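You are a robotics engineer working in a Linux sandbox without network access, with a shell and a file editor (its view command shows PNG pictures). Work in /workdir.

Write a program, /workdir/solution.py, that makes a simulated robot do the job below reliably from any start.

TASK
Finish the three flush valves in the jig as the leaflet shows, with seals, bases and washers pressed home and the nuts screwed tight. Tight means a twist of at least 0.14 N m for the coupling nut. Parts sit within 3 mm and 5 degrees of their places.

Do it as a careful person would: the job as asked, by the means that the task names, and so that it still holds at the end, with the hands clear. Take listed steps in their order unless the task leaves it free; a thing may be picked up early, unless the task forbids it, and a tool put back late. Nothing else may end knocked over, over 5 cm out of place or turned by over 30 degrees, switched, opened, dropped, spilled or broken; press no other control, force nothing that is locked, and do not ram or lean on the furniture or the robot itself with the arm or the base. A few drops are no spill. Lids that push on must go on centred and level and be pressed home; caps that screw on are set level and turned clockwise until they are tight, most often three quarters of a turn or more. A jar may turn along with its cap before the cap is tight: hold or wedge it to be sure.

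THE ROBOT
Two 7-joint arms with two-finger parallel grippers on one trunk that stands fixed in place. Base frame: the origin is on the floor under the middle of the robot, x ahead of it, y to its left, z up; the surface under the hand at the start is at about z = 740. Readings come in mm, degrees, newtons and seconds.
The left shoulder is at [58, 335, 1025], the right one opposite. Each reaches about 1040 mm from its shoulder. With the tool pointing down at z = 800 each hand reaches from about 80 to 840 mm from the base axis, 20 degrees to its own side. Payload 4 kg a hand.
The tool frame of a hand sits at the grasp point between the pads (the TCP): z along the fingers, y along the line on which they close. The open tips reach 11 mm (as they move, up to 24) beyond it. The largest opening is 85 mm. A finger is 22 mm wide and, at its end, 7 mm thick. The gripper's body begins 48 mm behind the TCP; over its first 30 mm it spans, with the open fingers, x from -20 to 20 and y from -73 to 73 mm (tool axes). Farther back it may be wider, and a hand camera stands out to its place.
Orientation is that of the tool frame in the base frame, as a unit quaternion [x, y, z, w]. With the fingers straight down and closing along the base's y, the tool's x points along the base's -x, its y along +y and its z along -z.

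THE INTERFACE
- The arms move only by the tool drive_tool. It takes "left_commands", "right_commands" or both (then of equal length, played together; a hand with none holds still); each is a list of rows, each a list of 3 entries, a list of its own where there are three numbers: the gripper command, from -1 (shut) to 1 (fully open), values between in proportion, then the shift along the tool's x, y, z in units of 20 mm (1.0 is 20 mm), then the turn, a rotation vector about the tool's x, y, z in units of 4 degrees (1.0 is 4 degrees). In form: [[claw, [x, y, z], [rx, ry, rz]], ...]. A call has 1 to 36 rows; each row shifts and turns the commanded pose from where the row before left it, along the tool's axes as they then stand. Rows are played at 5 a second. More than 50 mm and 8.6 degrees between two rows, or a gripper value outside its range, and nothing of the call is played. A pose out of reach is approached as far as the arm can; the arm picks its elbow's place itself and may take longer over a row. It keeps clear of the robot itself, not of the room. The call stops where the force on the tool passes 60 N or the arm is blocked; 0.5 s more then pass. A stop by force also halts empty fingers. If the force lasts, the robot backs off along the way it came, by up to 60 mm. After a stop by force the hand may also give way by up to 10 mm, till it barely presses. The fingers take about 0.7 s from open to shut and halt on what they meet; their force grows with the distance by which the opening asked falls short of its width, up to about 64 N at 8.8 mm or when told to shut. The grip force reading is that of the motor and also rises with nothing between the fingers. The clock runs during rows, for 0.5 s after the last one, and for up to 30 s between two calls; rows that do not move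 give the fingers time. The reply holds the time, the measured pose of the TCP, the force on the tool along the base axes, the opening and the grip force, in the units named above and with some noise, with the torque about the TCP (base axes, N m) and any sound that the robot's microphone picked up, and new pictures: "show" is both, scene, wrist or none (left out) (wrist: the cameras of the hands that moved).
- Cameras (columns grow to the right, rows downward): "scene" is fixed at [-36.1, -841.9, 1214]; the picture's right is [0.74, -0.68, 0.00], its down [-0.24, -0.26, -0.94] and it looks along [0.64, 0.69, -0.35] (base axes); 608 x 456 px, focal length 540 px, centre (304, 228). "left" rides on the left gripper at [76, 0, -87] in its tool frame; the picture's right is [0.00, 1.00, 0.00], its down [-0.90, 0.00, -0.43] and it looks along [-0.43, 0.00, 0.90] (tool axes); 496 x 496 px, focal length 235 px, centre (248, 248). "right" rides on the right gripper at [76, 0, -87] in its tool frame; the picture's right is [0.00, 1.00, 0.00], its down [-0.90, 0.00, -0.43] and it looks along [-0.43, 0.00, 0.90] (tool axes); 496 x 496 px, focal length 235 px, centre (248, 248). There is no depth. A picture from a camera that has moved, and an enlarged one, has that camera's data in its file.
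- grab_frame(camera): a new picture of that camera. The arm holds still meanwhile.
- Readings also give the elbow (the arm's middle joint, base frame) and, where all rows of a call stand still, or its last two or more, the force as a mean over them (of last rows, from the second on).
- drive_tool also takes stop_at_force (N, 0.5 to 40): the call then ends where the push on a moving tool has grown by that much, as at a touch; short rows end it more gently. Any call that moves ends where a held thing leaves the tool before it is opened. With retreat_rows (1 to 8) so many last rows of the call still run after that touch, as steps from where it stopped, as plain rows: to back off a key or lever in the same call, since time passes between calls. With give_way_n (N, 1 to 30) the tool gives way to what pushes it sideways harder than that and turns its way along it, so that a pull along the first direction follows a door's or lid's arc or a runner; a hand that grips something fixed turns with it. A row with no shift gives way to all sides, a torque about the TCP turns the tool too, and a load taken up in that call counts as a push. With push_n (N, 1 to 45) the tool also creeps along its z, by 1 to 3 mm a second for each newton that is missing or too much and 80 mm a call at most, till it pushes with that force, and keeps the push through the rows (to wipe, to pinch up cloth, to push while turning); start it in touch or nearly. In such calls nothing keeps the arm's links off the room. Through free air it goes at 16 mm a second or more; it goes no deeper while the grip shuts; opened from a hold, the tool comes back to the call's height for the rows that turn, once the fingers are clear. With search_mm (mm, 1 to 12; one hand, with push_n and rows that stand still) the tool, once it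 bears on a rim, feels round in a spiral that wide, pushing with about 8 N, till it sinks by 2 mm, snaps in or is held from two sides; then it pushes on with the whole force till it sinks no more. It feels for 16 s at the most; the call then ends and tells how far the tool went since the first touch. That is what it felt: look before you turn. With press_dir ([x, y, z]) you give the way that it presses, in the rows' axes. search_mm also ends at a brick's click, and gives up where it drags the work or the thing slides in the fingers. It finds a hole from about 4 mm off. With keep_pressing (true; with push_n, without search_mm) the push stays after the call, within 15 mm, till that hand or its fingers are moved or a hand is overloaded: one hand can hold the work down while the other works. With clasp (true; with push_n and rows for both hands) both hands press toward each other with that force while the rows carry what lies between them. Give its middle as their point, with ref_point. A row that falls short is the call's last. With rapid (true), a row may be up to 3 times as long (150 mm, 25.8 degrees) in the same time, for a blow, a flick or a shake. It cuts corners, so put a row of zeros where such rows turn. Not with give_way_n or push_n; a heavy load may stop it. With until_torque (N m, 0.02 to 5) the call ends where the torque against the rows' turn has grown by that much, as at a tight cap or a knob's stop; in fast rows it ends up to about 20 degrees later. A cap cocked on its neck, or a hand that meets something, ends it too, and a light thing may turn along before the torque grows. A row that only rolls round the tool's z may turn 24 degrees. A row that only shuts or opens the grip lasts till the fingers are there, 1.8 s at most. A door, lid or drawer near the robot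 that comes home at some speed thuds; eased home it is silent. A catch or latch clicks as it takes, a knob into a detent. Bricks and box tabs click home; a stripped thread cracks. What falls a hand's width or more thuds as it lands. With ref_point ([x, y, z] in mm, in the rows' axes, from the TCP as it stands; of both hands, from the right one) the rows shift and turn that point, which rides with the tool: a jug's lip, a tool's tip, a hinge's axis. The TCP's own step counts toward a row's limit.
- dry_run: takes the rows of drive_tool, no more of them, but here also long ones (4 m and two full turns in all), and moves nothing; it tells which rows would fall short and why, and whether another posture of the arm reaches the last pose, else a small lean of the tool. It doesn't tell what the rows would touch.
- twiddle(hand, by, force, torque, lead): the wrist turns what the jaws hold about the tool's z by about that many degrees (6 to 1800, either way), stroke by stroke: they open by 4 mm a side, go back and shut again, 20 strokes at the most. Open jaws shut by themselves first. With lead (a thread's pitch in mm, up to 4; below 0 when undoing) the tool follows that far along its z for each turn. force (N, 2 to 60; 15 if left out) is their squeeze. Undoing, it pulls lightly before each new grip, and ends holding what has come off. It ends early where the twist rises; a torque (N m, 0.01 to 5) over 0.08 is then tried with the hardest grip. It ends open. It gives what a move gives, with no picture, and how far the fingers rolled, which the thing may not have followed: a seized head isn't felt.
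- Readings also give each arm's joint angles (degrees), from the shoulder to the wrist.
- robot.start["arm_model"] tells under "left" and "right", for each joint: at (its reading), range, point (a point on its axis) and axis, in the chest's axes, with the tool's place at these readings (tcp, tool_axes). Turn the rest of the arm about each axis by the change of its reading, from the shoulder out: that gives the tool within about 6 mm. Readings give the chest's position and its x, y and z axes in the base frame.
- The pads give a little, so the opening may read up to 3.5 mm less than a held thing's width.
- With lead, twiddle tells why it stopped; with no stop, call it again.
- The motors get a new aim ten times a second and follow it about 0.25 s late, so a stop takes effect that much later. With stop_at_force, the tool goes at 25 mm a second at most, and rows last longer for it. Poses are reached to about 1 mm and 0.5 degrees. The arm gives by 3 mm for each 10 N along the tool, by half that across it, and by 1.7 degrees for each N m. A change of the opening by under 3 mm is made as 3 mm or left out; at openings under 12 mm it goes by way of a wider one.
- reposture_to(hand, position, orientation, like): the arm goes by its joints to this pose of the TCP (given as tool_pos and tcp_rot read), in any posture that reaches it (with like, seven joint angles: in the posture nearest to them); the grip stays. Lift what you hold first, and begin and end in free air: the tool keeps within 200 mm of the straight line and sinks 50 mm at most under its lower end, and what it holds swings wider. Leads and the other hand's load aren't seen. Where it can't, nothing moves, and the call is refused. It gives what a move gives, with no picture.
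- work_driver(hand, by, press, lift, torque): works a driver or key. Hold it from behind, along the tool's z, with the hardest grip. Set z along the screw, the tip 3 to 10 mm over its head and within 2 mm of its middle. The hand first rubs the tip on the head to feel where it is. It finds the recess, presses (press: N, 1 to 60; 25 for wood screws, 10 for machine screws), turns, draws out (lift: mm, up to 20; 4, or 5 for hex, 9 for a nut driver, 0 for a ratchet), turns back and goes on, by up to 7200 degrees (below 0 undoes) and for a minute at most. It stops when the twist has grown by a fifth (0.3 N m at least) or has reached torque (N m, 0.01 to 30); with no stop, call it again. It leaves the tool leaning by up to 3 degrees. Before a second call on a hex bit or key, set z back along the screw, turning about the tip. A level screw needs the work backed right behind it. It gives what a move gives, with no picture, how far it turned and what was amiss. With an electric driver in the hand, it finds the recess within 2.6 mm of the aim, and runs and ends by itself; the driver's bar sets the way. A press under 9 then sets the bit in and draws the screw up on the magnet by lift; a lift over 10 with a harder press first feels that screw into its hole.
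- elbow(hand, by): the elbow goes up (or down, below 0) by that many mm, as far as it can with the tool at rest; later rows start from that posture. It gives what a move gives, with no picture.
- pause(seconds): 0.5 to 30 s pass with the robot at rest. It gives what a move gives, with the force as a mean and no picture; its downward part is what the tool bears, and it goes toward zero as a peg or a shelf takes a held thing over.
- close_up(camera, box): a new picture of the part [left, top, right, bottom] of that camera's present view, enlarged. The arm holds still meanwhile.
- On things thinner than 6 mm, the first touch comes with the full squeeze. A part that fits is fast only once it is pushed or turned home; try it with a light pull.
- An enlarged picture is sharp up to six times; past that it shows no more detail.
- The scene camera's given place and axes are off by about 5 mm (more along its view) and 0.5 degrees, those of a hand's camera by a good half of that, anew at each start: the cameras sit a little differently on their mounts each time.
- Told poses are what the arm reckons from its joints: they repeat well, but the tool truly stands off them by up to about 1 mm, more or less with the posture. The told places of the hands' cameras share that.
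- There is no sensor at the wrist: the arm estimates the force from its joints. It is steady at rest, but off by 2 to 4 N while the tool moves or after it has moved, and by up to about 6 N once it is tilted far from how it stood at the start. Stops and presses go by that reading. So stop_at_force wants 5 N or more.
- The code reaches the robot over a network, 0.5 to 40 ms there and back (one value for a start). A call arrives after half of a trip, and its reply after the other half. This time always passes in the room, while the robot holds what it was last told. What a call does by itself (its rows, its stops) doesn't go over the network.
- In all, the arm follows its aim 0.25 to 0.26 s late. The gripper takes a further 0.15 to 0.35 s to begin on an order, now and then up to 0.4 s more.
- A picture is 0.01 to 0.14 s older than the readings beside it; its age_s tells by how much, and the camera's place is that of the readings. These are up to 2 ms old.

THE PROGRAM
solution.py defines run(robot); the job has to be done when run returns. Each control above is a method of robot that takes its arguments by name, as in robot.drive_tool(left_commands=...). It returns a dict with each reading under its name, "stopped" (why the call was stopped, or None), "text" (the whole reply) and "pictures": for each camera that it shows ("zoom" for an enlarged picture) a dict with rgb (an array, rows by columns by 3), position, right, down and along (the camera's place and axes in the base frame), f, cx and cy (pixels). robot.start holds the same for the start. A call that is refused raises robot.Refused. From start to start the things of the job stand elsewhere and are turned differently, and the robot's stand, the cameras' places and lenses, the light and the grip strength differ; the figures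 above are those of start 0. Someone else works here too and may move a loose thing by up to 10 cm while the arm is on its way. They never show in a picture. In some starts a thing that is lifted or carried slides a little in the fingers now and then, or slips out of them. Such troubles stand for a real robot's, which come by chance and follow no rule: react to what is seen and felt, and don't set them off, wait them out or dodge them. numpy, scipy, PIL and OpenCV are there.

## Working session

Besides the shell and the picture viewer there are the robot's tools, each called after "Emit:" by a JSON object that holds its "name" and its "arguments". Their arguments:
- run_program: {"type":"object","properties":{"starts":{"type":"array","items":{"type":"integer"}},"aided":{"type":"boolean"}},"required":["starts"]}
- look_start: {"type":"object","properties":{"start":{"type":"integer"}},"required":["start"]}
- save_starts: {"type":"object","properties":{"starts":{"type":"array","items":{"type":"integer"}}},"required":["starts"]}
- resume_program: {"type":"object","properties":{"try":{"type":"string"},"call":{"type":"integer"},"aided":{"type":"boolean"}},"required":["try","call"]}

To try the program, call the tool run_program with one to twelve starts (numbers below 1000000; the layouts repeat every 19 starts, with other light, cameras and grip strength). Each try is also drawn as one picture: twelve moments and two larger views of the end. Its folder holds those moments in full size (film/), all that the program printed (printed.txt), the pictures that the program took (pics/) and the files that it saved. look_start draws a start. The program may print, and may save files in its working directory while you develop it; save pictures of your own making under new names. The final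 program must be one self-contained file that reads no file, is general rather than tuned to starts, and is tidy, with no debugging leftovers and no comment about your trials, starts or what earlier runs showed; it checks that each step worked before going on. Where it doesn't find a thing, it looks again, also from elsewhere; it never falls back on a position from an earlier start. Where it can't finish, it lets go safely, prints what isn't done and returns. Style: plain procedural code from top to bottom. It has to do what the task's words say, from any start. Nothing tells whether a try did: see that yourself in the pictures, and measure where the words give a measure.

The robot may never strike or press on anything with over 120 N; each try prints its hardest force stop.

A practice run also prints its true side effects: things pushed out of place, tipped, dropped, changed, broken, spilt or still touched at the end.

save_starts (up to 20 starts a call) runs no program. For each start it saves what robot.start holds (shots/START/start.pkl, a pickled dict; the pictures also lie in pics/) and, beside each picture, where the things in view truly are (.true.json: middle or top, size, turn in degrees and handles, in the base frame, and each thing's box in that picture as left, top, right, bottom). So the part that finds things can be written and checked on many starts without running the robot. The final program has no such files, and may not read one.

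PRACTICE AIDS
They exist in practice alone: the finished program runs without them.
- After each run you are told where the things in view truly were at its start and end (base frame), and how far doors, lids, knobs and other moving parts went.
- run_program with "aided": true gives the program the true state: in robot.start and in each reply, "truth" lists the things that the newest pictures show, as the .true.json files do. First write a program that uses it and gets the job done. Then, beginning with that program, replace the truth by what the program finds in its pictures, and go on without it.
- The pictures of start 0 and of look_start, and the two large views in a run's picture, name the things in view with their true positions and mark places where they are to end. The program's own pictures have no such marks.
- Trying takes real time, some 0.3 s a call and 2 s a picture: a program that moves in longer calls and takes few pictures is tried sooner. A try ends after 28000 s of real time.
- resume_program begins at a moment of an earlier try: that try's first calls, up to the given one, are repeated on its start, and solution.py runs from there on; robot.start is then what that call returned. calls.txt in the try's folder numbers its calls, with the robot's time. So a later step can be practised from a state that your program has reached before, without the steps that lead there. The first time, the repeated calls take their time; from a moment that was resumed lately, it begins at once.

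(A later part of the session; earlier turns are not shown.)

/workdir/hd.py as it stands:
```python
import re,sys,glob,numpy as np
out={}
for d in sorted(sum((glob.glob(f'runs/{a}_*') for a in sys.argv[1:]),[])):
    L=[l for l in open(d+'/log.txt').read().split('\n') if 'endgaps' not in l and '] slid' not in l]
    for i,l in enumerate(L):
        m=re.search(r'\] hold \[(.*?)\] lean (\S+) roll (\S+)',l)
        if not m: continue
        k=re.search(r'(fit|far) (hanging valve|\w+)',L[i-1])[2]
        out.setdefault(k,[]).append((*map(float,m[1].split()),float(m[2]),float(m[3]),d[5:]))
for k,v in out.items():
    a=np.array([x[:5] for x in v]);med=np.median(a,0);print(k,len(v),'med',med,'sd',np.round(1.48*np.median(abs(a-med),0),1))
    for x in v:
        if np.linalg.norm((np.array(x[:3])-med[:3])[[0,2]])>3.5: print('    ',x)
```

Emit:
{"name": "run_program", "arguments": {"starts": [136,137,138,139,140,141,142,143,144,145,146,147]}}

```text
start 136: the program ran to its end; ended at 1593 s after 855 calls; force stops 0; side effects: none; picture: runs/053_start136/film.png
truly, at the start (base frame, mm): unsealed flush valve middle [449.0, 485.0, 776.0], turned -91.0 degrees; unsealed flush valve middle [461.0, 374.0, 776.0], turned -88.0 degrees; unsealed flush valve middle [473.0, 263.0, 776.0], turned -85.0 degrees; orange seal middle [296.0, -160.0, 761.0], turned -93.0 degrees; valve base middle [620.0, -60.0, 782.0], turned 29.0 degrees; rubber washer middle [386.0, -164.0, 759.0], turned -93.0 degrees; coupling nut middle [324.0, -16.0, 750.0], turned 51.0 degrees; orange seal middle [291.0, -268.0, 761.0], turned -93.0 degrees; valve base middle [620.0, -222.0, 782.0], turned 22.0 degrees; rubber washer middle [381.0, -272.0, 759.0], turned -93.0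 degrees; coupling nut middle [509.0, -203.0, 750.0], turned 75.0 degrees; orange seal middle [286.0, -376.0, 761.0], turned -93.0 degrees; valve base middle [662.0, -362.0, 782.0], turned -34.0 degrees; rubber washer middle [375.0, -380.0, 759.0], turned -93.0 degrees; coupling nut middle [535.0, -400.0, 750.0], turned 104.0 degrees; unsealed valve stem middle [461.0, 262.0, 775.0], slid to -0.0 (shut 0.0, open -32.0)
truly, at the end (base frame, mm): unsealed flush valve middle [500.0, 135.0, 909.0], turned 180.0 degrees; unsealed flush valve middle [499.0, 30.0, 910.0], turned 179.0 degrees; unsealed flush valve middle [498.0, -75.0, 910.0], turned 178.0 degrees; coupling nut middle [499.0, -74.0, 1043.0], turned 37.0 degrees; valve base middle [500.0, 30.0, 1003.0], turned 16.0 degrees; rubber washer middle [500.0, 30.0, 999.0], turned 14.0 degrees; coupling nut middle [500.0, 31.0, 1043.0], turned 68.0 degrees; valve base middle [499.0, -74.0, 1003.0], turned -49.0 degrees; rubber washer middle [499.0, -74.0, 999.0], turned -173.0 degrees; unsealed valve stem middle [500.0, 135.0, 897.0], slid to -0.3 (shut 0.0, open -32.0); seal board middle [336.0, -270.0, 752.0], turned -93.0 degrees; unsealed valve stem middle [498.0, -75.0, 897.0], slid to -0.6 (shut 0.0, open -32.0); leaflet middle [761.0, 428.0, 873.0], turned -97.0 degrees
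truly, parts that move: unsealed valve stem slides from 0 (shut) to -32 (open) mm: -0 at the start, -32 to 0.1 on the way, -0.6 at the end
Trouble: the nut is not where it was seen
All three valves are finished.
steps done 23 real 2027 s

start 137: the program ran to its end; ended at 1585 s after 876 calls; force stops 0; side effects: none; picture: runs/053_start137/film.png
truly, at the start (base frame, mm): unsealed flush valve middle [549.0, 535.0, 776.0], turned -91.0 degrees; unsealed flush valve middle [561.0, 424.0, 776.0], turned -88.0 degrees; unsealed flush valve middle [573.0, 313.0, 776.0], turned -85.0 degrees; orange seal middle [374.0, -183.0, 761.0], turned -88.0 degrees; valve base middle [814.0, 46.0, 782.0], turned -87.0 degrees; rubber washer middle [464.0, -180.0, 759.0], turned -88.0 degrees; coupling nut middle [472.0, -74.0, 750.0], turned -34.0 degrees; orange seal middle [378.0, -291.0, 761.0], turned -88.0 degrees; valve base middle [689.0, -178.0, 782.0], turned -104.0 degrees; rubber washer middle [468.0, -288.0, 759.0], turned -88.0 degrees; coupling nut middle [562.0, -300.0, 750.0], turned -66.0 degrees; orange seal middle [382.0, -399.0, 761.0], turned -88.0 degrees; valve base middle [528.0, -498.0, 782.0], turned 88.0 degrees; rubber washer middle [472.0, -396.0, 759.0], turned -88.0 degrees; coupling nut middle [686.0, -359.0, 750.0], turned -137.0 degrees; seal board middle [423.0, -289.0, 752.0], turned -88.0 degrees
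truly, at the end (base frame, mm): unsealed flush valve middle [600.0, 185.0, 909.0], turned -180.0 degrees; unsealed flush valve middle [598.0, 80.0, 910.0], turned -179.0 degrees; unsealed flush valve middle [599.0, -25.0, 910.0], turned -179.0 degrees; valve base middle [600.0, 185.0, 1003.0], turned -81.0 degrees; rubber washer middle [599.0, 80.0, 999.0], turned 178.0 degrees; coupling nut middle [600.0, -24.0, 1043.0], turned -19.0 degrees; valve base middle [600.0, 80.0, 1003.0], turned -124.0 degrees; rubber washer middle [600.0, 185.0, 999.0], turned -144.0 degrees; coupling nut middle [600.0, 80.0, 1043.0], turned -74.0 degrees; valve base middle [600.0, -25.0, 1003.0], turned 81.0 degrees; rubber washer middle [600.0, -25.0, 999.0], turned -168.0 degrees; coupling nut middle [600.0, 186.0, 1042.0], turned -121.0 degrees; unsealed valve stem middle [600.0, 185.0, 896.0], slid to -0.4 (shut 0.0, open -32.0); seal board middle [423.0, -289.0, 752.0], turned -88.0 degrees; unsealed valve stem middle [598.0, 80.0, 897.0], slid to -0.6 (shut 0.0, open -32.0)
truly, parts that move: unsealed valve stem slides from 0 (shut) to -32 (open) mm: -0 at the start, -32 to -0 on the way, -0.6 at the end
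All three valves are finished.
steps done 23 real 2071 s

start 138: the program ran to its end; ended at 1947 s after 999 calls; force stops 0; side effects: none; picture: runs/053_start138/film.png
truly, at the start (base frame, mm): unsealed flush valve middle [449.0, 485.0, 776.0], turned -91.0 degrees; unsealed flush valve middle [461.0, 374.0, 776.0], turned -88.0 degrees; unsealed flush valve middle [473.0, 263.0, 776.0], turned -85.0 degrees; orange seal middle [348.0, -258.0, 761.0], turned -102.0 degrees; valve base middle [700.0, -365.0, 782.0], turned -56.0 degrees; rubber washer middle [436.0, -278.0, 759.0], turned -102.0 degrees; coupling nut middle [378.0, -98.0, 750.0], turned -163.0 degrees; orange seal middle [325.0, -364.0, 761.0], turned -102.0 degrees; valve base middle [687.0, -12.0, 782.0], turned -60.0 degrees; rubber washer middle [412.0, -383.0, 759.0], turned -102.0 degrees; coupling nut middle [700.0, -220.0, 750.0], turned -22.0 degrees; orange seal middle [301.0, -469.0, 761.0], turned -102.0 degrees; valve base middle [624.0, -548.0, 782.0], turned -39.0 degrees; rubber washer middle [389.0, -489.0, 759.0], turned -102.0 degrees; coupling nut middle [591.0, -310.0, 750.0], turned 20.0 degrees; seal board middle [369.0, -373.0, 752.0], turned -102.0 degrees
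truly, at the end (base frame, mm): unsealed flush valve middle [500.0, 135.0, 909.0], turned -179.0 degrees; unsealed flush valve middle [500.0, 30.0, 909.0], turned -180.0 degrees; unsealed flush valve middle [500.0, -75.0, 909.0], turned 178.0 degrees; valve base middle [500.0, 31.0, 1003.0], turned -37.0 degrees; rubber washer middle [500.0, 135.0, 999.0], turned -164.0 degrees; orange seal middle [500.0, 135.0, 987.0], turned 169.0 degrees; valve base middle [500.0, 135.0, 1003.0], turned -59.0 degrees; coupling nut middle [499.0, 31.0, 1042.0], turned -10.0 degrees; valve base middle [500.0, -74.0, 1003.0], turned -46.0 degrees; rubber washer middle [500.0, -74.0, 999.0], turned -169.0 degrees; coupling nut middle [500.0, 134.0, 1042.0], turned 37.0 degrees; seal board middle [368.0, -373.0, 752.0], turned -102.0 degrees; unsealed valve stem middle [499.0, 135.0, 896.0], slid to -0.4 (shut 0.0, open -32.0); unsealed valve stem middle [500.0, -75.0, 896.0], slid to -0.3 (shut 0.0, open -32.0); leaflet middle [786.0, 455.0, 873.0], turned -98.0 degrees
truly, parts that move: unsealed valve stem slides from 0 (shut) to -32 (open) mm: -0 at the start, -32 to 9.3 on the way, -0.3 at the end
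Trouble: the base does not go onto the middle valve
Trouble: the top of the middle valve cannot be made out
Trouble: the top of the middle valve cannot be made out
Trouble: the base is not on the middle valve
Trouble: the washer cannot be made out in the right hand
Trouble: the washer cannot be brought to the left valve as it is held
Trouble: the washer cannot be brought to the left valve as it is held
Trouble: the washer cannot be brought to the left valve as it is held
Trouble: the washer cannot be made out in the right hand
All three valves are finished.
steps done 23 real 2372 s

start 139: the program ran to its end; ended at 1609 s after 909 calls; force stops 0; side effects: none; picture: runs/053_start139/film.png
truly, at the start (base frame, mm): unsealed flush valve middle [499.0, 585.0, 776.0], turned -91.0 degrees; unsealed flush valve middle [511.0, 474.0, 776.0], turned -88.0 degrees; unsealed flush valve middle [523.0, 363.0, 776.0], turned -85.0 degrees; orange seal middle [350.0, -102.0, 761.0], turned -90.0 degrees; valve base middle [719.0, 92.0, 782.0], turned 177.0 degrees; rubber washer middle [440.0, -102.0, 759.0], turned -90.0 degrees; coupling nut middle [440.0, 118.0, 750.0], turned 30.0 degrees; orange seal middle [350.0, -210.0, 761.0], turned -90.0 degrees; valve base middle [587.0, -227.0, 782.0], turned -79.0 degrees; rubber washer middle [440.0, -210.0, 759.0], turned -90.0 degrees; coupling nut middle [600.0, -105.0, 750.0], turned 82.0 degrees; orange seal middle [350.0, -318.0, 761.0], turned -90.0 degrees; valve base middle [550.0, -364.0, 782.0], turned -101.0 degrees; rubber washer middle [440.0, -318.0, 759.0], turned -90.0 degrees; coupling nut middle [447.0, -437.0, 750.0], turned -133.0 degrees; seal board middle [395.0, -210.0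, 752.0], turned -90.0 degrees
truly, at the end (base frame, mm): unsealed flush valve middle [549.0, 235.0, 910.0], turned -179.0 degrees; unsealed flush valve middle [550.0, 130.0, 909.0], turned 180.0 degrees; unsealed flush valve middle [550.0, 25.0, 909.0], turned -180.0 degrees; valve base middle [550.0, 235.0, 1003.0], turned 169.0 degrees; rubber washer middle [550.0, 235.0, 999.0], turned 33.0 degrees; valve base middle [550.0, 130.0, 1003.0], turned -86.0 degrees; rubber washer middle [550.0, 130.0, 999.0], turned 13.0 degrees; valve base middle [550.0, 26.0, 1003.0], turned -102.0 degrees; coupling nut middle [550.0, 236.0, 1043.0], turned -149.0 degrees; unsealed valve stem middle [549.0, 235.0, 896.0], slid to -0.5 (shut 0.0, open -32.0); unsealed valve stem middle [549.0, 130.0, 896.0], slid to -0.4 (shut 0.0, open -32.0); seal board middle [395.0, -210.0, 752.0], turned -90.0 degrees; leaflet middle [772.0, 462.0, 873.0], turned -80.0 degrees
truly, parts that move: unsealed valve stem slides from 0 (shut) to -32 (open) mm: -0 at the start, -32 to 0.2 on the way, -0.4 at the end
All three valves are finished.
steps done 23 real 2083 s

start 140: the program ran to its end; ended at 1555 s after 821 calls; force stops 0; side effects: none; picture: runs/053_start140/film.png
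truly, at the start (base frame, mm): unsealed flush valve middle [499.0, 435.0, 776.0], turned -91.0 degrees; unsealed flush valve middle [511.0, 324.0, 776.0], turned -88.0 degrees; unsealed flush valve middle [523.0, 213.0, 776.0], turned -85.0 degrees; orange seal middle [358.0, -233.0, 761.0], turned -90.0 degrees; valve base middle [711.0, -163.0, 782.0], turned -8.0 degrees; rubber washer middle [448.0, -233.0, 759.0], turned -90.0 degrees; coupling nut middle [534.0, -399.0, 750.0], turned 87.0 degrees; orange seal middle [358.0, -341.0, 761.0], turned -90.0 degrees; valve base middle [759.0, -292.0, 782.0], turned 55.0 degrees; rubber washer middle [448.0, -341.0, 759.0], turned -90.0 degrees; coupling nut middle [396.0, -108.0, 750.0], turned 18.0 degrees; orange seal middle [357.0, -449.0, 761.0], turned -90.0 degrees; valve base middle [689.0, -436.0, 782.0], turned 165.0 degrees; rubber washer middle [447.0, -449.0, 759.0], turned -90.0 degrees; coupling nut middle [544.0, -522.0, 750.0], turned -58.0 degrees; unsealed valve stem middle [511.0, 212.0, 775.0], slid to -0.0 (shut 0.0, open -32.0)
truly, at the end (base frame, mm): unsealed flush valve middle [549.0, 85.0, 910.0], turned 179.0 degrees; unsealed flush valve middle [550.0, -20.0, 909.0], turned -180.0 degrees; unsealed flush valve middle [550.0, -125.0, 909.0], turned 179.0 degrees; valve base middle [549.0, 85.0, 1003.0], turned -12.0 degrees; rubber washer middle [549.0, 85.0, 999.0], turned -165.0 degrees; coupling nut middle [550.0, -19.0, 1042.0], turned 89.0 degrees; valve base middle [550.0, -20.0, 1003.0], turned 33.0 degrees; rubber washer middle [550.0, -20.0, 999.0], turned 168.0 degrees; coupling nut middle [551.0, -126.0, 1042.0], turned 88.0 degrees; valve base middle [551.0, -125.0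, 1003.0], turned 166.0 degrees; rubber washer middle [551.0, -125.0, 999.0], turned -160.0 degrees; coupling nut middle [549.0, 85.0, 1043.0], turned -42.0 degrees; seal board middle [403.0, -341.0, 752.0], turned -90.0 degrees; unsealed valve stem middle [550.0, -125.0, 897.0], slid to -0.3 (shut 0.0, open -32.0); unsealed valve stem middle [549.0, 85.0, 896.0], slid to -0.5 (shut 0.0, open -32.0)
truly, parts that move: unsealed valve stem slides from 0 (shut) to -32 (open) mm: -0 at the start, -32 to -0 on the way, -0.5 at the end
All three valves are finished.
steps done 23 real 2029 s

start 141: the program ran to its end; ended at 1489 s after 804 calls; force stops 0; side effects: none; picture: runs/053_start141/film.png
truly, at the start (base frame, mm): unsealed flush valve middle [549.0, 435.0, 776.0], turned -91.0 degrees; unsealed flush valve middle [561.0, 324.0, 776.0], turned -88.0 degrees; unsealed flush valve middle [573.0, 213.0, 776.0], turned -85.0 degrees; orange seal middle [380.0, -160.0, 761.0], turned -86.0 degrees; valve base middle [775.0, -181.0, 782.0], turned 157.0 degrees; rubber washer middle [470.0, -153.0, 759.0], turned -86.0 degrees; orange seal middle [388.0, -268.0, 761.0], turned -86.0 degrees; valve base middle [727.0, -312.0, 782.0], turned -15.0 degrees; rubber washer middle [478.0, -261.0, 759.0], turned -86.0 degrees; coupling nut middle [629.0, -260.0, 750.0], turned 163.0 degrees; orange seal middle [396.0, -376.0, 761.0], turned -86.0 degrees; valve base middle [768.0, -438.0, 782.0], turned -86.0 degrees; rubber washer middle [486.0, -369.0, 759.0], turned -86.0 degrees; seal board middle [433.0, -265.0, 752.0], turned -86.0 degrees; unsealed valve stem middle [561.0, 212.0, 775.0], slid to -0.0 (shut 0.0, open -32.0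); unsealed valve stem middle [549.0, 324.0, 775.0], slid to -0.0 (shut 0.0, open -32.0)
truly, at the end (base frame, mm): unsealed flush valve middle [599.0, 85.0, 910.0], turned -180.0 degrees; unsealed flush valve middle [600.0, -20.0, 909.0], turned 178.0 degrees; unsealed flush valve middle [600.0, -125.0, 909.0], turned -179.0 degrees; valve base middle [600.0, 85.0, 1003.0], turned 152.0 degrees; rubber washer middle [600.0, 85.0, 999.0], turned -168.0 degrees; coupling nut middle [601.0, -20.0, 1042.0], turned -36.0 degrees; valve base middle [601.0, -20.0, 1003.0], turned -17.0 degrees; rubber washer middle [600.0, -20.0, 999.0], turned -163.0 degrees; coupling nut middle [601.0, 85.0, 1043.0], turned -139.0 degrees; seal board middle [433.0, -264.0, 752.0], turned -86.0 degrees; unsealed valve stem middle [599.0, -125.0, 897.0], slid to -0.3 (shut 0.0, open -32.0); unsealed valve stem middle [599.0, 85.0, 897.0], slid to -0.4 (shut 0.0, open -32.0)
truly, parts that move: unsealed valve stem slides from 0 (shut) to -32 (open) mm: -0 at the start, -32 to 0.1 on the way, -0.4 at the end
All three valves are finished.
steps done 23 real 1946 s

start 142: the program ran to its end; ended at 1629 s after 876 calls; force stops 0; side effects: none; picture: runs/053_start142/film.png
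truly, at the start (base frame, mm): unsealed flush valve middle [449.0, 585.0, 776.0], turned -91.0 degrees; unsealed flush valve middle [461.0, 474.0, 776.0], turned -88.0 degrees; unsealed flush valve middle [473.0, 363.0, 776.0], turned -85.0 degrees; orange seal middle [287.0, -132.0, 761.0], turned -88.0 degrees; valve base middle [656.0, 59.0, 782.0], turned -107.0 degrees; rubber washer middle [377.0, -128.0, 759.0], turned -88.0 degrees; coupling nut middle [379.0, 10.0, 750.0], turned -27.0 degrees; orange seal middle [291.0, -240.0, 761.0], turned -88.0 degrees; valve base middle [661.0, -149.0, 782.0], turned 125.0 degrees; rubber washer middle [381.0, -236.0, 759.0], turned -88.0 degrees; coupling nut middle [544.0, -94.0, 750.0], turned -63.0 degrees; orange seal middle [295.0, -347.0, 761.0], turned -88.0 degrees; valve base middle [523.0, -331.0, 782.0], turned -22.0 degrees; rubber washer middle [384.0, -344.0, 759.0], turned -88.0 degrees; coupling nut middle [747.0, -252.0, 750.0], turned 6.0 degrees; seal board middle [336.0, -238.0, 752.0], turned -88.0 degrees
truly, at the end (base frame, mm): unsealed flush valve middle [500.0, 235.0, 909.0], turned 180.0 degrees; unsealed flush valve middle [500.0, 130.0, 909.0], turned 179.0 degrees; unsealed flush valve middle [499.0, 25.0, 910.0], turned 179.0 degrees; valve base middle [500.0, 235.0, 1003.0], turned -138.0 degrees; rubber washer middle [500.0, 235.0, 999.0], turned -6.0 degrees; coupling nut middle [499.0, 24.0, 1043.0], turned -24.0 degrees; valve base middle [500.0, 130.0, 1003.0], turned 114.0 degrees; rubber washer middle [500.0, 130.0, 999.0], turned -2.0 degrees; coupling nut middle [499.0, 130.0, 1042.0], turned -48.0 degrees; valve base middle [499.0, 24.0, 1003.0], turned -48.0 degrees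; rubber washer middle [499.0, 24.0, 999.0], turned -178.0 degrees; coupling nut middle [500.0, 235.0, 1042.0], turned 16.0 degrees; unsealed valve stem middle [500.0, 235.0, 896.0], slid to -0.4 (shut 0.0, open -32.0); unsealed valve stem middle [500.0, 130.0, 896.0], slid to -0.3 (shut 0.0, open -32.0); leaflet middle [719.0, 505.0, 873.0], turned -81.0 degrees; seal board middle [336.0, -238.0, 752.0], turned -88.0 degrees
truly, parts that move: unsealed valve stem slides from 0 (shut) to -32 (open) mm: -0 at the start, -32 to 70 on the way, -0.3 at the end
All three valves are finished.
steps done 23 real 2132 s

start 143: the program ran to its end; ended at 1556 s after 837 calls; force stops 0; side effects: none; picture: runs/053_start143/film.png
truly, at the start (base frame, mm): unsealed flush valve middle [449.0, 485.0, 776.0], turned -91.0 degrees; unsealed flush valve middle [461.0, 374.0, 776.0], turned -88.0 degrees; unsealed flush valve middle [473.0, 263.0, 776.0], turned -85.0 degrees; orange seal middle [296.0, -207.0, 761.0], turned -92.0 degrees; valve base middle [687.0, -24.0, 782.0], turned -68.0 degrees; rubber washer middle [386.0, -211.0, 759.0], turned -92.0 degrees; coupling nut middle [382.0, -21.0, 750.0], turned 62.0 degrees; orange seal middle [292.0, -315.0, 761.0], turned -92.0 degrees; valve base middle [526.0, -255.0, 782.0], turned -79.0 degrees; rubber washer middle [382.0, -319.0, 759.0], turned -92.0 degrees; coupling nut middle [781.0, -362.0, 750.0], turned 53.0 degrees; orange seal middle [288.0, -423.0, 761.0], turned -92.0 degrees; valve base middle [547.0, -432.0, 782.0], turned -65.0 degrees; rubber washer middle [378.0, -426.0, 759.0], turned -92.0 degrees; coupling nut middle [626.0, -188.0, 750.0], turned -113.0 degrees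; unsealed valve stem middle [461.0, 262.0, 775.0], slid to -0.0 (shut 0.0, open -32.0)
truly, at the end (base frame, mm): unsealed flush valve middle [500.0, 135.0, 909.0], turned 178.0 degrees; unsealed flush valve middle [500.0, 30.0, 909.0], turned 179.0 degrees; unsealed flush valve middle [499.0, -75.0, 910.0], turned 178.0 degrees; valve base middle [500.0, 135.0, 1003.0], turned -71.0 degrees; rubber washer middle [500.0, 135.0, 999.0], turned 18.0 degrees; coupling nut middle [500.0, -74.0, 1043.0], turned 52.0 degrees; valve base middle [501.0, 31.0, 1003.0], turned -92.0 degrees; rubber washer middle [501.0, 31.0, 999.0], turned 17.0 degrees; coupling nut middle [499.0, 135.0, 1042.0], turned 74.0 degrees; valve base middle [500.0, -75.0, 1003.0], turned -75.0 degrees; rubber washer middle [500.0, -75.0, 999.0], turned -166.0 degrees; coupling nut middle [501.0, 31.0, 1042.0], turned -97.0 degrees; unsealed valve stem middle [500.0, 135.0, 896.0], slid to -0.3 (shut 0.0, open -32.0); seal board middle [337.0, -317.0, 752.0], turned -92.0 degrees; unsealed valve stem middle [499.0, -75.0, 897.0], slid to -0.5 (shut 0.0, open -32.0)
truly, parts that move: unsealed valve stem slides from 0 (shut) to -32 (open) mm: -0 at the start, -32 to 0.2 on the way, -0.5 at the end
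Trouble: the nut is not where it was seen
All three valves are finished.
steps done 23 real 2024 s

start 144: the program ran to its end; ended at 1570 s after 844 calls; force stops 0; side effects: none; picture: runs/053_start144/film.png
truly, at the start (base frame, mm): unsealed flush valve middle [499.0, 385.0, 776.0], turned -91.0 degrees; unsealed flush valve middle [511.0, 274.0, 776.0], turned -88.0 degrees; unsealed flush valve middle [523.0, 163.0, 776.0], turned -85.0 degrees; orange seal middle [344.0, -349.0, 761.0], turned -87.0 degrees; valve base middle [745.0, -212.0, 782.0], turned 14.0 degrees; rubber washer middle [434.0, -345.0, 759.0], turned -87.0 degrees; coupling nut middle [424.0, -11.0, 750.0], turned 156.0 degrees; orange seal middle [349.0, -457.0, 761.0], turned -87.0 degrees; valve base middle [672.0, -435.0, 782.0], turned -57.0 degrees; rubber washer middle [439.0, -452.0, 759.0], turned -87.0 degrees; coupling nut middle [538.0, -368.0, 750.0], turned -105.0 degrees; orange seal middle [354.0, -564.0, 761.0], turned -87.0 degrees; valve base middle [668.0, -599.0, 782.0], turned -93.0 degrees; rubber washer middle [443.0, -560.0, 759.0], turned -87.0 degrees; coupling nut middle [539.0, -550.0, 750.0], turned -76.0 degrees; seal board middle [394.0, -455.0, 752.0], turned -87.0 degrees
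truly, at the end (base frame, mm): unsealed flush valve middle [549.0, 35.0, 910.0], turned -179.0 degrees; unsealed flush valve middle [550.0, -70.0, 910.0], turned -180.0 degrees; unsealed flush valve middle [550.0, -175.0, 909.0], turned -180.0 degrees; valve base middle [550.0, 34.0, 1003.0], turned 13.0 degrees; rubber washer middle [550.0, 34.0, 999.0], turned 8.0 degrees; coupling nut middle [551.0, -175.0, 1042.0], turned 173.0 degrees; valve base middle [550.0, -71.0, 1003.0], turned -73.0 degrees; rubber washer middle [550.0, -71.0, 999.0], turned 9.0 degrees; coupling nut middle [550.0, -71.0, 1043.0], turned -101.0 degrees; valve base middle [550.0, -175.0, 1003.0], turned -100.0 degrees; coupling nut middle [550.0, 34.0, 1043.0], turned -59.0 degrees; unsealed valve stem middle [549.0, -175.0, 896.0], slid to -0.3 (shut 0.0, open -32.0); seal board middle [394.0, -455.0, 752.0], turned -87.0 degrees; unsealed valve stem middle [549.0, -70.0, 897.0], slid to -0.4 (shut 0.0, open -32.0)
truly, parts that move: unsealed valve stem slides from 0 (shut) to -32 (open) mm: -0 at the start, -32 to 0.2 on the way, -0.4 at the end
All three valves are finished.
steps done 23 real 2032 s

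start 145: the program ran to its end; ended at 1559 s after 830 calls; force stops 0; side effects: none; picture: runs/053_start145/film.png
truly, at the start (base frame, mm): unsealed flush valve middle [449.0, 435.0, 776.0], turned -91.0 degrees; unsealed flush valve middle [461.0, 324.0, 776.0], turned -88.0 degrees; unsealed flush valve middle [473.0, 213.0, 776.0], turned -85.0 degrees; orange seal middle [292.0, -246.0, 761.0], turned -87.0 degrees; valve base middle [373.0, -50.0, 782.0], turned -180.0 degrees; rubber washer middle [382.0, -241.0, 759.0], turned -87.0 degrees; coupling nut middle [327.0, -607.0, 750.0], turned 22.0 degrees; orange seal middle [299.0, -354.0, 761.0], turned -87.0 degrees; valve base middle [698.0, -83.0, 782.0], turned 51.0 degrees; rubber washer middle [389.0, -349.0, 759.0], turned -87.0 degrees; coupling nut middle [562.0, -347.0, 750.0], turned -88.0 degrees; orange seal middle [305.0, -462.0, 761.0], turned -87.0 degrees; valve base middle [688.0, -220.0, 782.0], turned -128.0 degrees; rubber washer middle [395.0, -457.0, 759.0], turned -87.0 degrees; coupling nut middle [591.0, -438.0, 750.0], turned 57.0 degrees; seal board middle [344.0, -352.0, 752.0], turned -87.0 degrees
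truly, at the end (base frame, mm): unsealed flush valve middle [499.0, 85.0, 910.0], turned -180.0 degrees; unsealed flush valve middle [500.0, -125.0, 909.0], turned 179.0 degrees; valve base middle [501.0, 84.0, 1003.0], turned -159.0 degrees; rubber washer middle [500.0, 84.0, 999.0], turned 9.0 degrees; coupling nut middle [501.0, 84.0, 1043.0], turned 21.0 degrees; seal board middle [344.0, -352.0, 752.0], turned -87.0 degrees; unsealed valve stem middle [500.0, -125.0, 896.0], slid to -0.3 (shut 0.0, open -32.0); unsealed valve stem middle [499.0, 85.0, 897.0], slid to -0.4 (shut 0.0, open -32.0)
truly, parts that move: unsealed valve stem slides from 0 (shut) to -32 (open) mm: -0 at the start, -32 to 0.9 on the way, -0.4 at the end
Trouble: the nut is not where it was seen
All three valves are finished.
steps done 23 real 2022 s

start 146: the program ran to its end; ended at 1500 s after 831 calls; force stops 0; side effects: none; picture: runs/053_start146/film.png
truly, at the start (base frame, mm): unsealed flush valve middle [549.0, 485.0, 776.0], turned -91.0 degrees; unsealed flush valve middle [561.0, 374.0, 776.0], turned -88.0 degrees; unsealed flush valve middle [573.0, 263.0, 776.0], turned -85.0 degrees; orange seal middle [389.0, -222.0, 761.0], turned -89.0 degrees; valve base middle [598.0, -215.0, 782.0], turned -87.0 degrees; rubber washer middle [479.0, -220.0, 759.0], turned -89.0 degrees; coupling nut middle [773.0, 20.0, 750.0], turned -81.0 degrees; orange seal middle [391.0, -330.0, 761.0], turned -89.0 degrees; valve base middle [420.0, -68.0, 782.0], turned 65.0 degrees; rubber washer middle [481.0, -328.0, 759.0], turned -89.0 degrees; coupling nut middle [612.0, -352.0, 750.0], turned -85.0 degrees; orange seal middle [393.0, -438.0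, 761.0], turned -89.0 degrees; valve base middle [720.0, -392.0, 782.0], turned 138.0 degrees; rubber washer middle [483.0, -436.0, 759.0], turned -89.0 degrees; coupling nut middle [602.0, -487.0, 750.0], turned 104.0 degrees; seal board middle [436.0, -329.0, 752.0], turned -89.0 degrees
truly, at the end (base frame, mm): unsealed flush valve middle [600.0, 135.0, 909.0], turned 179.0 degrees; unsealed flush valve middle [600.0, 30.0, 909.0], turned 177.0 degrees; unsealed flush valve middle [600.0, -75.0, 909.0], turned -180.0 degrees; orange seal middle [600.0, 135.0, 987.0], turned -5.0 degrees; valve base middle [600.0, 30.0, 1003.0], turned -96.0 degrees; rubber washer middle [600.0, 135.0, 999.0], turned -167.0 degrees; coupling nut middle [602.0, -75.0, 1042.0], turned -118.0 degrees; orange seal middle [600.0, 30.0, 987.0], turned 173.0 degrees; valve base middle [600.0, 135.0, 1003.0], turned 78.0 degrees; rubber washer middle [600.0, 30.0, 999.0], turned -170.0 degrees; coupling nut middle [601.0, 30.0, 1042.0], turned -75.0 degrees; orange seal middle [601.0, -75.0, 987.0], turned -134.0 degrees; valve base middle [601.0, -75.0, 1003.0], turned 132.0 degrees; rubber washer middle [601.0, -75.0, 999.0], turned -168.0 degrees; coupling nut middle [600.0, 135.0, 1042.0], turned 117.0 degrees; seal board middle [436.0, -329.0, 752.0], turned -89.0 degrees
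truly, parts that move: unsealed valve stem slides from 0 (shut) to -32 (open) mm: -0 at the start, -32 to 0.8 on the way, -0.4 at the end
All three valves are finished.
steps done 23 real 1928 s

start 147: the program ran to its end; ended at 1589 s after 825 calls; force stops 0; side effects: none; picture: runs/053_start147/film.png
truly, at the start (base frame, mm): unsealed flush valve middle [449.0, 385.0, 776.0], turned -91.0 degrees; unsealed flush valve middle [461.0, 274.0, 776.0], turned -88.0 degrees; unsealed flush valve middle [473.0, 163.0, 776.0], turned -85.0 degrees; orange seal middle [302.0, -329.0, 761.0], turned -93.0 degrees; valve base middle [325.0, -153.0, 782.0], turned 0.0 degrees; rubber washer middle [392.0, -334.0, 759.0], turned -93.0 degrees; coupling nut middle [346.0, -32.0, 750.0], turned -65.0 degrees; orange seal middle [296.0, -437.0, 761.0], turned -93.0 degrees; valve base middle [556.0, -490.0, 782.0], turned -172.0 degrees; rubber washer middle [386.0, -442.0, 759.0], turned -93.0 degrees; coupling nut middle [517.0, -332.0, 750.0], turned -58.0 degrees; orange seal middle [290.0, -545.0, 761.0], turned -93.0 degrees; valve base middle [799.0, -481.0, 782.0], turned -103.0 degrees; rubber washer middle [379.0, -550.0, 759.0], turned -93.0 degrees; coupling nut middle [533.0, -637.0, 750.0], turned -174.0 degrees; seal board middle [341.0, -440.0, 752.0], turned -93.0 degrees
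truly, at the end (base frame, mm): unsealed flush valve middle [500.0, 35.0, 909.0], turned 177.0 degrees; unsealed flush valve middle [500.0, -70.0, 909.0], turned 179.0 degrees; unsealed flush valve middle [500.0, -175.0, 909.0], turned 180.0 degrees; coupling nut middle [499.0, -174.0, 1042.0], turned -20.0 degrees; valve base middle [500.0, -69.0, 1003.0], turned 166.0 degrees; rubber washer middle [500.0, -69.0, 999.0], turned 177.0 degrees; coupling nut middle [500.0, -69.0, 1042.0], turned -81.0 degrees; valve base middle [499.0, -175.0, 1003.0], turned -107.0 degrees; rubber washer middle [499.0, -175.0, 999.0], turned -163.0 degrees; unsealed valve stem middle [500.0, -175.0, 896.0], slid to -0.3 (shut 0.0, open -32.0); seal board middle [341.0, -440.0, 752.0], turned -93.0 degrees; unsealed valve stem middle [500.0, -70.0, 897.0], slid to -0.3 (shut 0.0, open -32.0); leaflet middle [767.0, 318.0, 873.0], turned -80.0 degrees
truly, parts that move: unsealed valve stem slides from 0 (shut) to -32 (open) mm: -0 at the start, -32 to 0.1 on the way, -0.3 at the end
All three valves are finished.
steps done 23 real 2014 s
```

```bash
cd /workdir; cat lg.sh; grep -c leant runs/053*/log.txt | grep -v ':0'; python3 hd.py 053 | tail -30; grep -n '>>' runs/053_start142/log.txt | grep -v 'heard: a snap' | cut -c1-220 | head -40
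```

```text
#!/bin/bash
# lg.sh RUN FROMCALL TOCALL
grep -v "\]  far \|  plan \|stock \|leans " runs/$1/log.txt | awk -F'[][|]' -v a=${2:-0} -v b=${3:-99999} '{if($2+0>=a && $2+0<=b)print}' | sed -e 's/aim- \[[^]]*\] //' -e 's/ q \[.*//' -e 's/|[0-9]*\]/]/' -e 's/  */ /g' -e 's/\[ /[/g' -e 's/ \]/]/g' | sed -e "s/; the commanded.*got//" -e "s/the force on the tool changed by as much as was asked/touch/" | cut -c1-${4:-200}
hanging valve 36 med [ 0.3  0.   0.7 74.4 -0.2] sd [0.4 0.4 0.7 0.1 0.3]
seal 70 med [-1.7  -0.05 12.9  25.3  -0.3 ] sd [1.1 1.1 0.7 0.4 1.1]
     (-5.1, -0.5, 10.9, 22.0, 0.0, '053_start143')
     (-4.9, -0.2, 10.6, 21.4, 0.1, '053_start143')
     (-3.0, 0.7, 7.7, 22.0, -0.3, '053_start144')
     (-3.2, 0.8, 7.8, 21.7, -0.2, '053_start144')
base 39 med [ 0.1 -0.2  6.3 25.   0. ] sd [0.7 1.2 0.4 0.3 0.1]
     (-4.9, -0.6, 16.0, 22.9, 0.1, '053_start137')
     (-2.4, -0.2, 9.6, 24.8, 0.1, '053_start138')
     (-2.2, -0.5, 9.9, 24.8, 0.1, '053_start138')
washer 36 med [-5.25  0.1  12.25 25.    0.  ] sd [1.  1.  0.9 0.1 0.1]
     (-7.6, -0.3, 9.4, 25.1, -0.0, '053_start138')
nut 36 med [-0.9   0.25 11.5  23.7  -0.2 ] sd [0.6 0.9 0.7 1.7 0.4]
     (1.7, 0.2, 6.3, 24.9, -0.2, '053_start144')
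59:[55|138]    >> drive_tool stopped in row 17 (left hand): the force on the tool changed by as much as was asked; the commanded pose now lies on the row's line, as far along as the tool got F [0.2, -2.6, -2.8] 
60:[56|143]    >> drive_tool stopped in row 2 (left hand): the force on the tool changed by as much as was asked; the commanded pose now lies on the row's line, as far along as the tool got F [0.0, -2.5, -4.4] 
89:[93|214]    >> drive_tool stopped in row 22 (left hand): the force on the tool changed by as much as was asked; the commanded pose now lies on the row's line, as far along as the tool got F [-0.6, -2.9, -1.2] 
113:[128|278]    >> drive_tool stopped in row 22 (left hand): the force on the tool changed by as much as was asked; the commanded pose now lies on the row's line, as far along as the tool got F [-2.6, -1.3, -2.3] 
160:[165|346]    >> drive_tool stopped in row 5 (right hand): the force on the tool changed by as much as was asked; the commanded pose now lies on the row's line, as far along as the tool got F [1.1, -1.1, 1.9] 
165:[167|348]    >> drive_tool heard: snap F [0.9, -2.4, 14.0] 15
200:[199|418]    >> drive_tool stopped in row 5 (right hand): the force on the tool changed by as much as was asked; the commanded pose now lies on the row's line, as far along as the tool got F [0.1, -0.9, 2.6] 
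205:[203|424]    >> drive_tool heard: snap F [-2.0, -4.2, 26.8] 27
234:[236|481]    >> drive_tool stopped in row 6 (right hand): the force on the tool changed by as much as was asked; the commanded pose now lies on the row's line, as far along as the tool got F [-0.1, -1.8, 0.8] 
239:[240|487]    >> drive_tool heard: snap F [-3.2, -4.2, 26.4] 27
268:[274|534]    >> drive_tool heard: snap F [-0.3, -2.5, 20.6] 21
294:[306|578]    >> drive_tool stopped in row 10 (right hand): the force on the tool changed by as much as was asked; the commanded pose now lies on the row's line, as far along as the tool got F [1.8, -2.0, 2.9] 
296:[310|586]    >> drive_tool heard: snap F [-1.7, -6.9, 32.7] 33
326:[342|634]    >> drive_tool stopped in row 10 (right hand): the force on the tool changed by as much as was asked; the commanded pose now lies on the row's line, as far along as the tool got F [2.3, -2.0, -0.3] 
328:[344|638]    >> drive_tool heard: snap F [0.1, -4.8, 19.7] 21
362:[378|688]    >> drive_tool stopped in row 5 (right hand): the force on the tool changed by as much as was asked; the commanded pose now lies on the row's line, as far along as the tool got F [1.9, -3.8, 0.7] 
363:[379|689]    >> drive_tool stopped in row 18 (right hand): the force on the tool changed by as much as was asked; the commanded pose now lies on the row's line, as far along as the tool got F [1.5, -3.6, 1.0] 
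370:[390|705]    >> drive_tool heard: snap F [-1.3, -4.3, 21.3] 21
398:[425|754]    >> drive_tool stopped in row 6 (right hand): the force on the tool changed by as much as was asked; the commanded pose now lies on the row's line, as far along as the tool got F [2.6, -1.2, 1.3] 
399:[426|756]    >> drive_tool stopped in row 18 (right hand): the force on the tool changed by as much as was asked; the commanded pose now lies on the row's line, as far along as the tool got F [1.0, -2.4, 2.5] 
406:[435|768]    >> drive_tool stopped in row 6 (right hand): the force on the tool changed by as much as was asked; the commanded pose now lies on the row's line, as far along as the tool got F [1.4, -1.9, 2.7] 
407:[437|771]    >> drive_tool heard: snap F [3.6, -2.2, 19.4] 21
408:[438|774]    >> drive_tool stopped in row 1 (right hand): the held thing left the tool F [3.5, -2.5, 0.7] 
431:[471|827]    >> drive_tool stopped in row 19 (right hand): the force on the tool changed by as much as was asked; the commanded pose now lies on the row's line, as far along as the tool got F [0.1, -1.2, 1.8] 
438:[479|839]    >> drive_tool stopped in row 6 (right hand): the force on the tool changed by as much as was asked; the commanded pose now lies on the row's line, as far along as the tool got F [1.7, -0.4, 1.7] 
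439:[481|842]    >> drive_tool heard: snap F [1.9, -2.9, 20.1] 21
441:[485|846]    >> drive_tool stopped in row 1 (right hand): the held thing left the tool F [2.1, -1.6, 1.1] 
472:[529|927]    >> drive_tool stopped in row 8 (right hand): the force on the tool changed by as much as was asked; the commanded pose now lies on the row's line, as far along as the tool got F [0.0, 0.3, 2.2] 
487:[578|1041]    >> drive_tool stopped in row 3 (right hand): the torque grew by the amount asked F [0.6, -0.9, 1.7] 
530:[648|1180]    >> drive_tool stopped in row 7 (right hand): the force on the tool changed by as much as was asked; the commanded pose now lies on the row's line, as far along as the tool got F [0.1, -1.5, 1.7] 
548:[709|1306]    >> drive_tool stopped in row 3 (right hand): the torque grew by the amount asked F [0.2, -1.3, 1.8] 
597:[783|1437]    >> drive_tool stopped in row 8 (right hand): the force on the tool changed by as much as was asked; the commanded pose now lies on the row's line, as far along as the tool got F [0.8, -1.5, 2.3] 
614:[840|1561]    >> drive_tool stopped in row 3 (right hand): the torque grew by the amount asked F [2.6, 0.7, 2.9] 
```

```bash
cd /workdir; grep -n -E '=====|TROUBLE' runs/053_start138/log.txt | cut -c1-160
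```

```text
1:[0|0] ===== explore real 1 cpu 1
31:[23|47] ===== measure_cups right real 142 cpu 27
34:[26|77] ===== measure_cups left real 162 cpu 27
38:[34|96] ===== fit_valve right valve real 180 cpu 28
68:[73|171] ===== fit_valve middle valve real 289 cpu 38
95:[108|240] ===== fit_valve left valve real 379 cpu 47
119:[141|306] ===== park left real 466 cpu 56
121:[143|313] ===== fit_push left valve seal real 471 cpu 56
163:[181|383] ===== fit_push middle valve seal real 586 cpu 66
201:[213|442] ===== fit_push right valve seal real 674 cpu 77
235:[248|504] ===== fit_push left valve base real 765 cpu 86
264:[285|552] ===== fit_push middle valve base real 826 cpu 94
287:[313|599] TROUBLE the base does not go onto the middle valve 
289:[313|599] ===== fit_push middle valve base real 877 cpu 101
295:[317|603] TROUBLE the top of the middle valve cannot be made out 
297:[317|603] ===== fit_push middle valve base real 884 cpu 102
303:[322|611] TROUBLE the top of the middle valve cannot be made out 
307:[329|625] ===== fit_push middle valve base real 911 cpu 103
315:[333|631] TROUBLE the base is not on the middle valve 
317:[333|631] ===== fit_push middle valve base real 928 cpu 111
347:[370|698] ===== fit_push right valve base real 1001 cpu 120
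373:[405|749] ===== fit_push left valve washer real 1061 cpu 128
401:[427|792] TROUBLE the washer cannot be made out in the right hand 
419:[448|832] ===== fit_push left valve washer real 1133 cpu 146
444:[465|878] TROUBLE the washer cannot be brought to the left valve as it is held 
446:[465|878] ===== fit_push left valve washer real 1167 cpu 151
447:[465|878] TROUBLE the washer cannot be brought to the left valve as it is held 
449:[465|878] ===== fit_push left valve washer real 1167 cpu 151
450:[465|878] TROUBLE the washer cannot be brought to the left valve as it is held 
455:[471|894] ===== fit_push left valve washer real 1184 cpu 151
481:[494|958] TROUBLE the washer cannot be made out in the right hand 
499:[517|1003] ===== fit_push left valve washer real 1274 cpu 170
542:[565|1093] ===== fit_push middle valve washer real 1348 cpu 178
579:[610|1166] ===== fit_push right valve washer real 1417 cpu 185
611:[655|1236] ===== fit_nut right valve real 1477 cpu 190
656:[750|1439] ===== straighten right valve real 1750 cpu 200
663:[756|1446] ===== fit_nut middle valve real 1758 cpu 203
706:[854|1659] ===== straighten middle valve real 2049 cpu 214
729:[880|1686] ===== fit_nut left valve real 2079 cpu 221
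769:[971|1890] ===== straighten left valve real 2336 cpu 228
784:[990|1924] ===== withdraw real 2359 cpu 233
```

```bash
cd /workdir; ./lg.sh 053_start138 285 370 170; echo; ./lg.sh 053_start142 34 75 170
```

```text
[285] fit base [500. 134.5 960.9] moved [0.9 0.7 -0.7] axis [0.4 -0.5] share 0.83 o45 
[285] top -0.71
[285] ===== fit_push middle valve base real 826 cpu 94
[288] travel r [607.7 -398.1 948.6] hd 20 ln 30 F [2.4, 1.6, 1.6] w 70.40 ff 0.10
[291] travel r [695.8 -365.9 852.3] hd 20 ln 25 F [-1.5, 1.2, -0.8] w 70.40 ff 0.00
[293] fit base [699.4 -365.1 739.2] moved [1. 0.3 -0.8] axis [-0.1 -0.1] share 0.90 o46 
[299] grip 0 r [697.7 -365.9 806.7] hd 20 ln 25 F [-0.2, 1.0, 1.4] w 46.00 ff 49.50
[303] travel r [434.2 -1.9 1077.9] hd 25 ln 26 F [0.7, -0.4, 0.3] w 46.00 ff 49.90
[305] fit base [436.3 -0.4 1010.7] moved [0.1 0.2 0.7] axis [-0.2 -0.3] share 0.88 o47 
[305] slid 0.8
[305] hold [-0.3 -0.2 5.2] lean 25.3 roll -0.1
[306] fit valve [498.9 29.5 910.2] moved [-0.4 0. 1.3] axis [0.5 -0.4] share 0.95 o48 
[306] fit valve [498.9 29.5 910.3] moved [-0.4 0.1 0.1] axis [0.5 -0.4] share 0.94 o49 
[306] fit valve [498.9 29.5 910.3] moved [-0.4 0.1 0.] axis [0.5 -0.4] share 0.95 o50 
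[311] >> drive_tool stopped in row 10 (right hand): touch F [1.3, 0.7, 2.8] 
[312] >> drive_tool stopped in row 4 (right hand): touch F [1.3, 1.6, 2.5] 
[313] TROUBLE the base does not go onto the middle valve 
[313] recovered
[313] ===== fit_push middle valve base real 877 cpu 101
[314] travel r [427.7 21.8 1078.6] hd 5 ln 25 F [2.2, 1.6, -1.7] w 45.60 ff 49.50
[316] fit base [430.1 22.8 1006.6] moved [0.5 0.2 -4.9] axis [-0.3 -0.4] share 0.95 o51 
[316] slid 5.0
[316] hold [-2.4 -0.2 9.6] lean 24.8 roll 0.1
[317] fit valve [490.3 36.2 909.6] moved [-9. 6.7 -0.6] axis [0.3 -0.1] share 0.22 o52 
[317] TROUBLE the top of the middle valve cannot be made out 
[317] recovered
[317] ===== fit_push middle valve base real 884 cpu 102
[319] travel r [458.5 -30.4 1083.7] hd 55 ln 25 F [0.5, 1.9, 0.1] w 45.60 ff 49.20
[321] fit base [459.3 -28. 1011.9] moved [-0.2 0.4 -0.2] axis [-0. -0.2] share 0.93 o53 
[321] slid 0.5
[321] hold [-2.2 -0.5 9.9] lean 24.8 roll 0.1
[322] fit valve [496.3 29.3 911.1] moved [-3. -0.1 0.8] axis [0. -0.1] share 0.25 o54 
[322] TROUBLE the top of the middle valve cannot be made out 
[324] travel r [696.8 -366.6 920.6] hd 20 ln 25 F [1.3, 0.9, -0.5] w 45.60 ff 49.40
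[328] grip 70 r [698.3 -366.6 812.4] hd 20 ln 25 F [1.3, 0.0, 0.2] w 70.40 ff 0.00
[329] recovered
[329] ===== fit_push middle valve base real 911 cpu 103
[331] travel r [497.5 27.2 1074.1] hd 25 ln 25 F [1.1, 2.3, 0.3] w 70.40 ff 0.10
[333] fit base [497.8 33.3 963.8] moved [-1.6 4.1 2.] axis [0.9 0.] share 0.44 o55 
[333] fit valve [491.6 27.6 909.6] moved [-7.7 -1.8 -0.7] axis [0.1 -0.6] share 0.39 o56 
[333] fit valve [493.5 28.5 909.1] moved [-2. 0.1 -0.6] axis [-3.8 -1.2] share 0.39 o57 
[333] fit valve [494.5 28.5 908.6] moved [-0. -0.1 -0.6] axis [-4.8 -1.] share 0.46 o58 
[333] fit base [472.7 22.7 968.4] moved [-17.1 -4.8 4.5] axis [19.3 8.] share 0.41 o59 
[333] top None
[333] TROUBLE the base is not on the middle valve 
[333] recovered
[333] ===== fit_push middle valve base real 928 cpu 111
[335] travel r [603.2 -348.8 947.3] hd -10 ln 30 F [1.4, 1.5, 0.0] w 70.40 ff 0.10
[339] travel r [697. -367.6 852.5] hd 50 ln 25 F [1.1, 0.6, 1.4] w 70.40 ff 0.00
[341] fit base [699.5 -365.5 739.4] moved [1.1 -0.5 -0.6] axis [-0.1 -0.1] share 0.85 o60 
[347] grip 0 r [697.4 -367.3 806.7] hd 50 ln 25 F [1.6, 1.0, 1.6] w 46.40 ff 49.50
[351] travel r [473.5 -46.9 1076.2] hd 85 ln 27 F [0.9, 0.4, 0.7] w 46.40 ff 49.30
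[353] fit base [478.8 -42.3 1009.8] moved [-1.4 0.7 -0.3] axis [-4.8 -1.2] share 0.82 o61 
[353] slid 1.6
[353] hold [0.7 -1. 6.4] lean 25.0 roll -0.1
[354] fit valve [491.5 30.4 909.6] moved [-3.1 1.7 1.] axis [-6.2 -1.3] share 0.78 o62 
[354] fit valve [493.9 29.1 910.5] moved [1.5 -0.4 0.8] axis [-9. 0.] share 0.89 o63 
[354] fit valve [494.1 28.8 910.7] moved [2. -0.6 0.4] axis [-9.3 0.3] share 0.90 o64 
[359] >> drive_tool stopped in row 10 (right hand): touch F [-0.8, 2.5, 0.9] 
[359] lower 0.3 r [478.7 25.5 1029.] hd 85 ln 26 F [-0.8, 2.5, 0.9] w 46.40 ff 49.70
[363] >> drive_tool heard: snap F [-5.0, -3.0, 32.7] 33
[366] press True r [478.6 25.9 1028.] hd 85 ln 27 F [3.3, 2.2, 1.7] w 46.40 ff 49.30
[367] grip 70 r [477.5 24.9 1027.4] hd 85 ln 26 F [1.4, 0.6, 0.2] w 70.80 ff 0.00
[370] fit base [488.8 29.8 961.4] moved [3.3 0.6 -0.1] axis [-7.1 -0.3] share 0.89 o65 
[370] top -0.53
[370] ===== fit_push right valve base real 1001 cpu 120

[34] jigfit [500.6 130.1 740.] 0.02 0.96
[34] ===== fit_valve right valve real 214 cpu 29
[35] travel l [490.3 365. 998.8] hd 3 ln -6 F [0.2, -1.9, -0.4] w 85.30 ff 0.00
[38] travel l [500.7 365.2 856.8] hd 3 ln -12 F [-1.2, -1.3, 0.9] w 85.30 ff 0.00
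[40] fit valve [473.4 363.7 775.5] moved [-0.5 0.1 -0.] axis [57.1 3.] share 0.86 o1 
[44] grip 55 l [500.6 365. 777.7] hd 3 ln -11 F [0.1, -0.4, 0.9] w 68.40 ff 61.70
[49] travel l [500.7 25.4 1142.] hd -100 ln 75 F [0.7, -2.8, -4.2] w 68.40 ff 62.20
[51] slid 0.5
[51] hold [-0.3 0.3 0.2] lean 74.4 roll -0.3
[55] >> drive_tool stopped in row 17 (left hand): touch F [0.2, -2.6, -2.8] 
[56] >> drive_tool stopped in row 2 (left hand): touch F [0.0, -2.5, -4.4] 
[57] grip 85 l [501.7 25.7 963.7] hd -100 ln 75 F [0.0, -2.4, -4.4] w 85.30 ff 0.00
[58] fit valve [499.6 25.1 909.4] moved [-1.1 0. -0.1] axis [0.1 1.9] share 0.69 o2 
[63] travel r [375.7 24.8 852.4] hd 0 ln 45 F [0.2, -3.6, 0.2] w 85.30 ff 0.10
[65] fit valve [501.2 21.1 910.2] moved [0.1 -4. 0.7] axis [0. 0.1] share 0.40 o3 
[65] loop -157.5 merit 0.55 o4
[67] grip 64 l [500.8 26.6 963.3] hd -68 ln 74 F [0.1, -1.0, -3.0] w 78.00 ff 62.10
[69] grip 85 l [501.3 26.4 963.5] hd -90 ln 74 F [1.0, -2.2, -3.2] w 85.30 ff 0.10
[70] fit valve [500.7 23.9 908.3] moved [-0.3 -1.3 -1.2] axis [0. 0.1] share 0.66 o5 
[70] loop 179.5 merit 0.98 o6
[71] ===== fit_valve middle valve real 310 cpu 41
[72] travel l [477.5 475.3 998.9] hd -0 ln -7 F [-0.4, -1.8, 0.0] w 85.30 ff 0.10
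[75] travel l [488.4 475.9 856.7] hd 0 ln -12 F [0.0, -1.4, -0.1] w 85.30 ff 0.00
```

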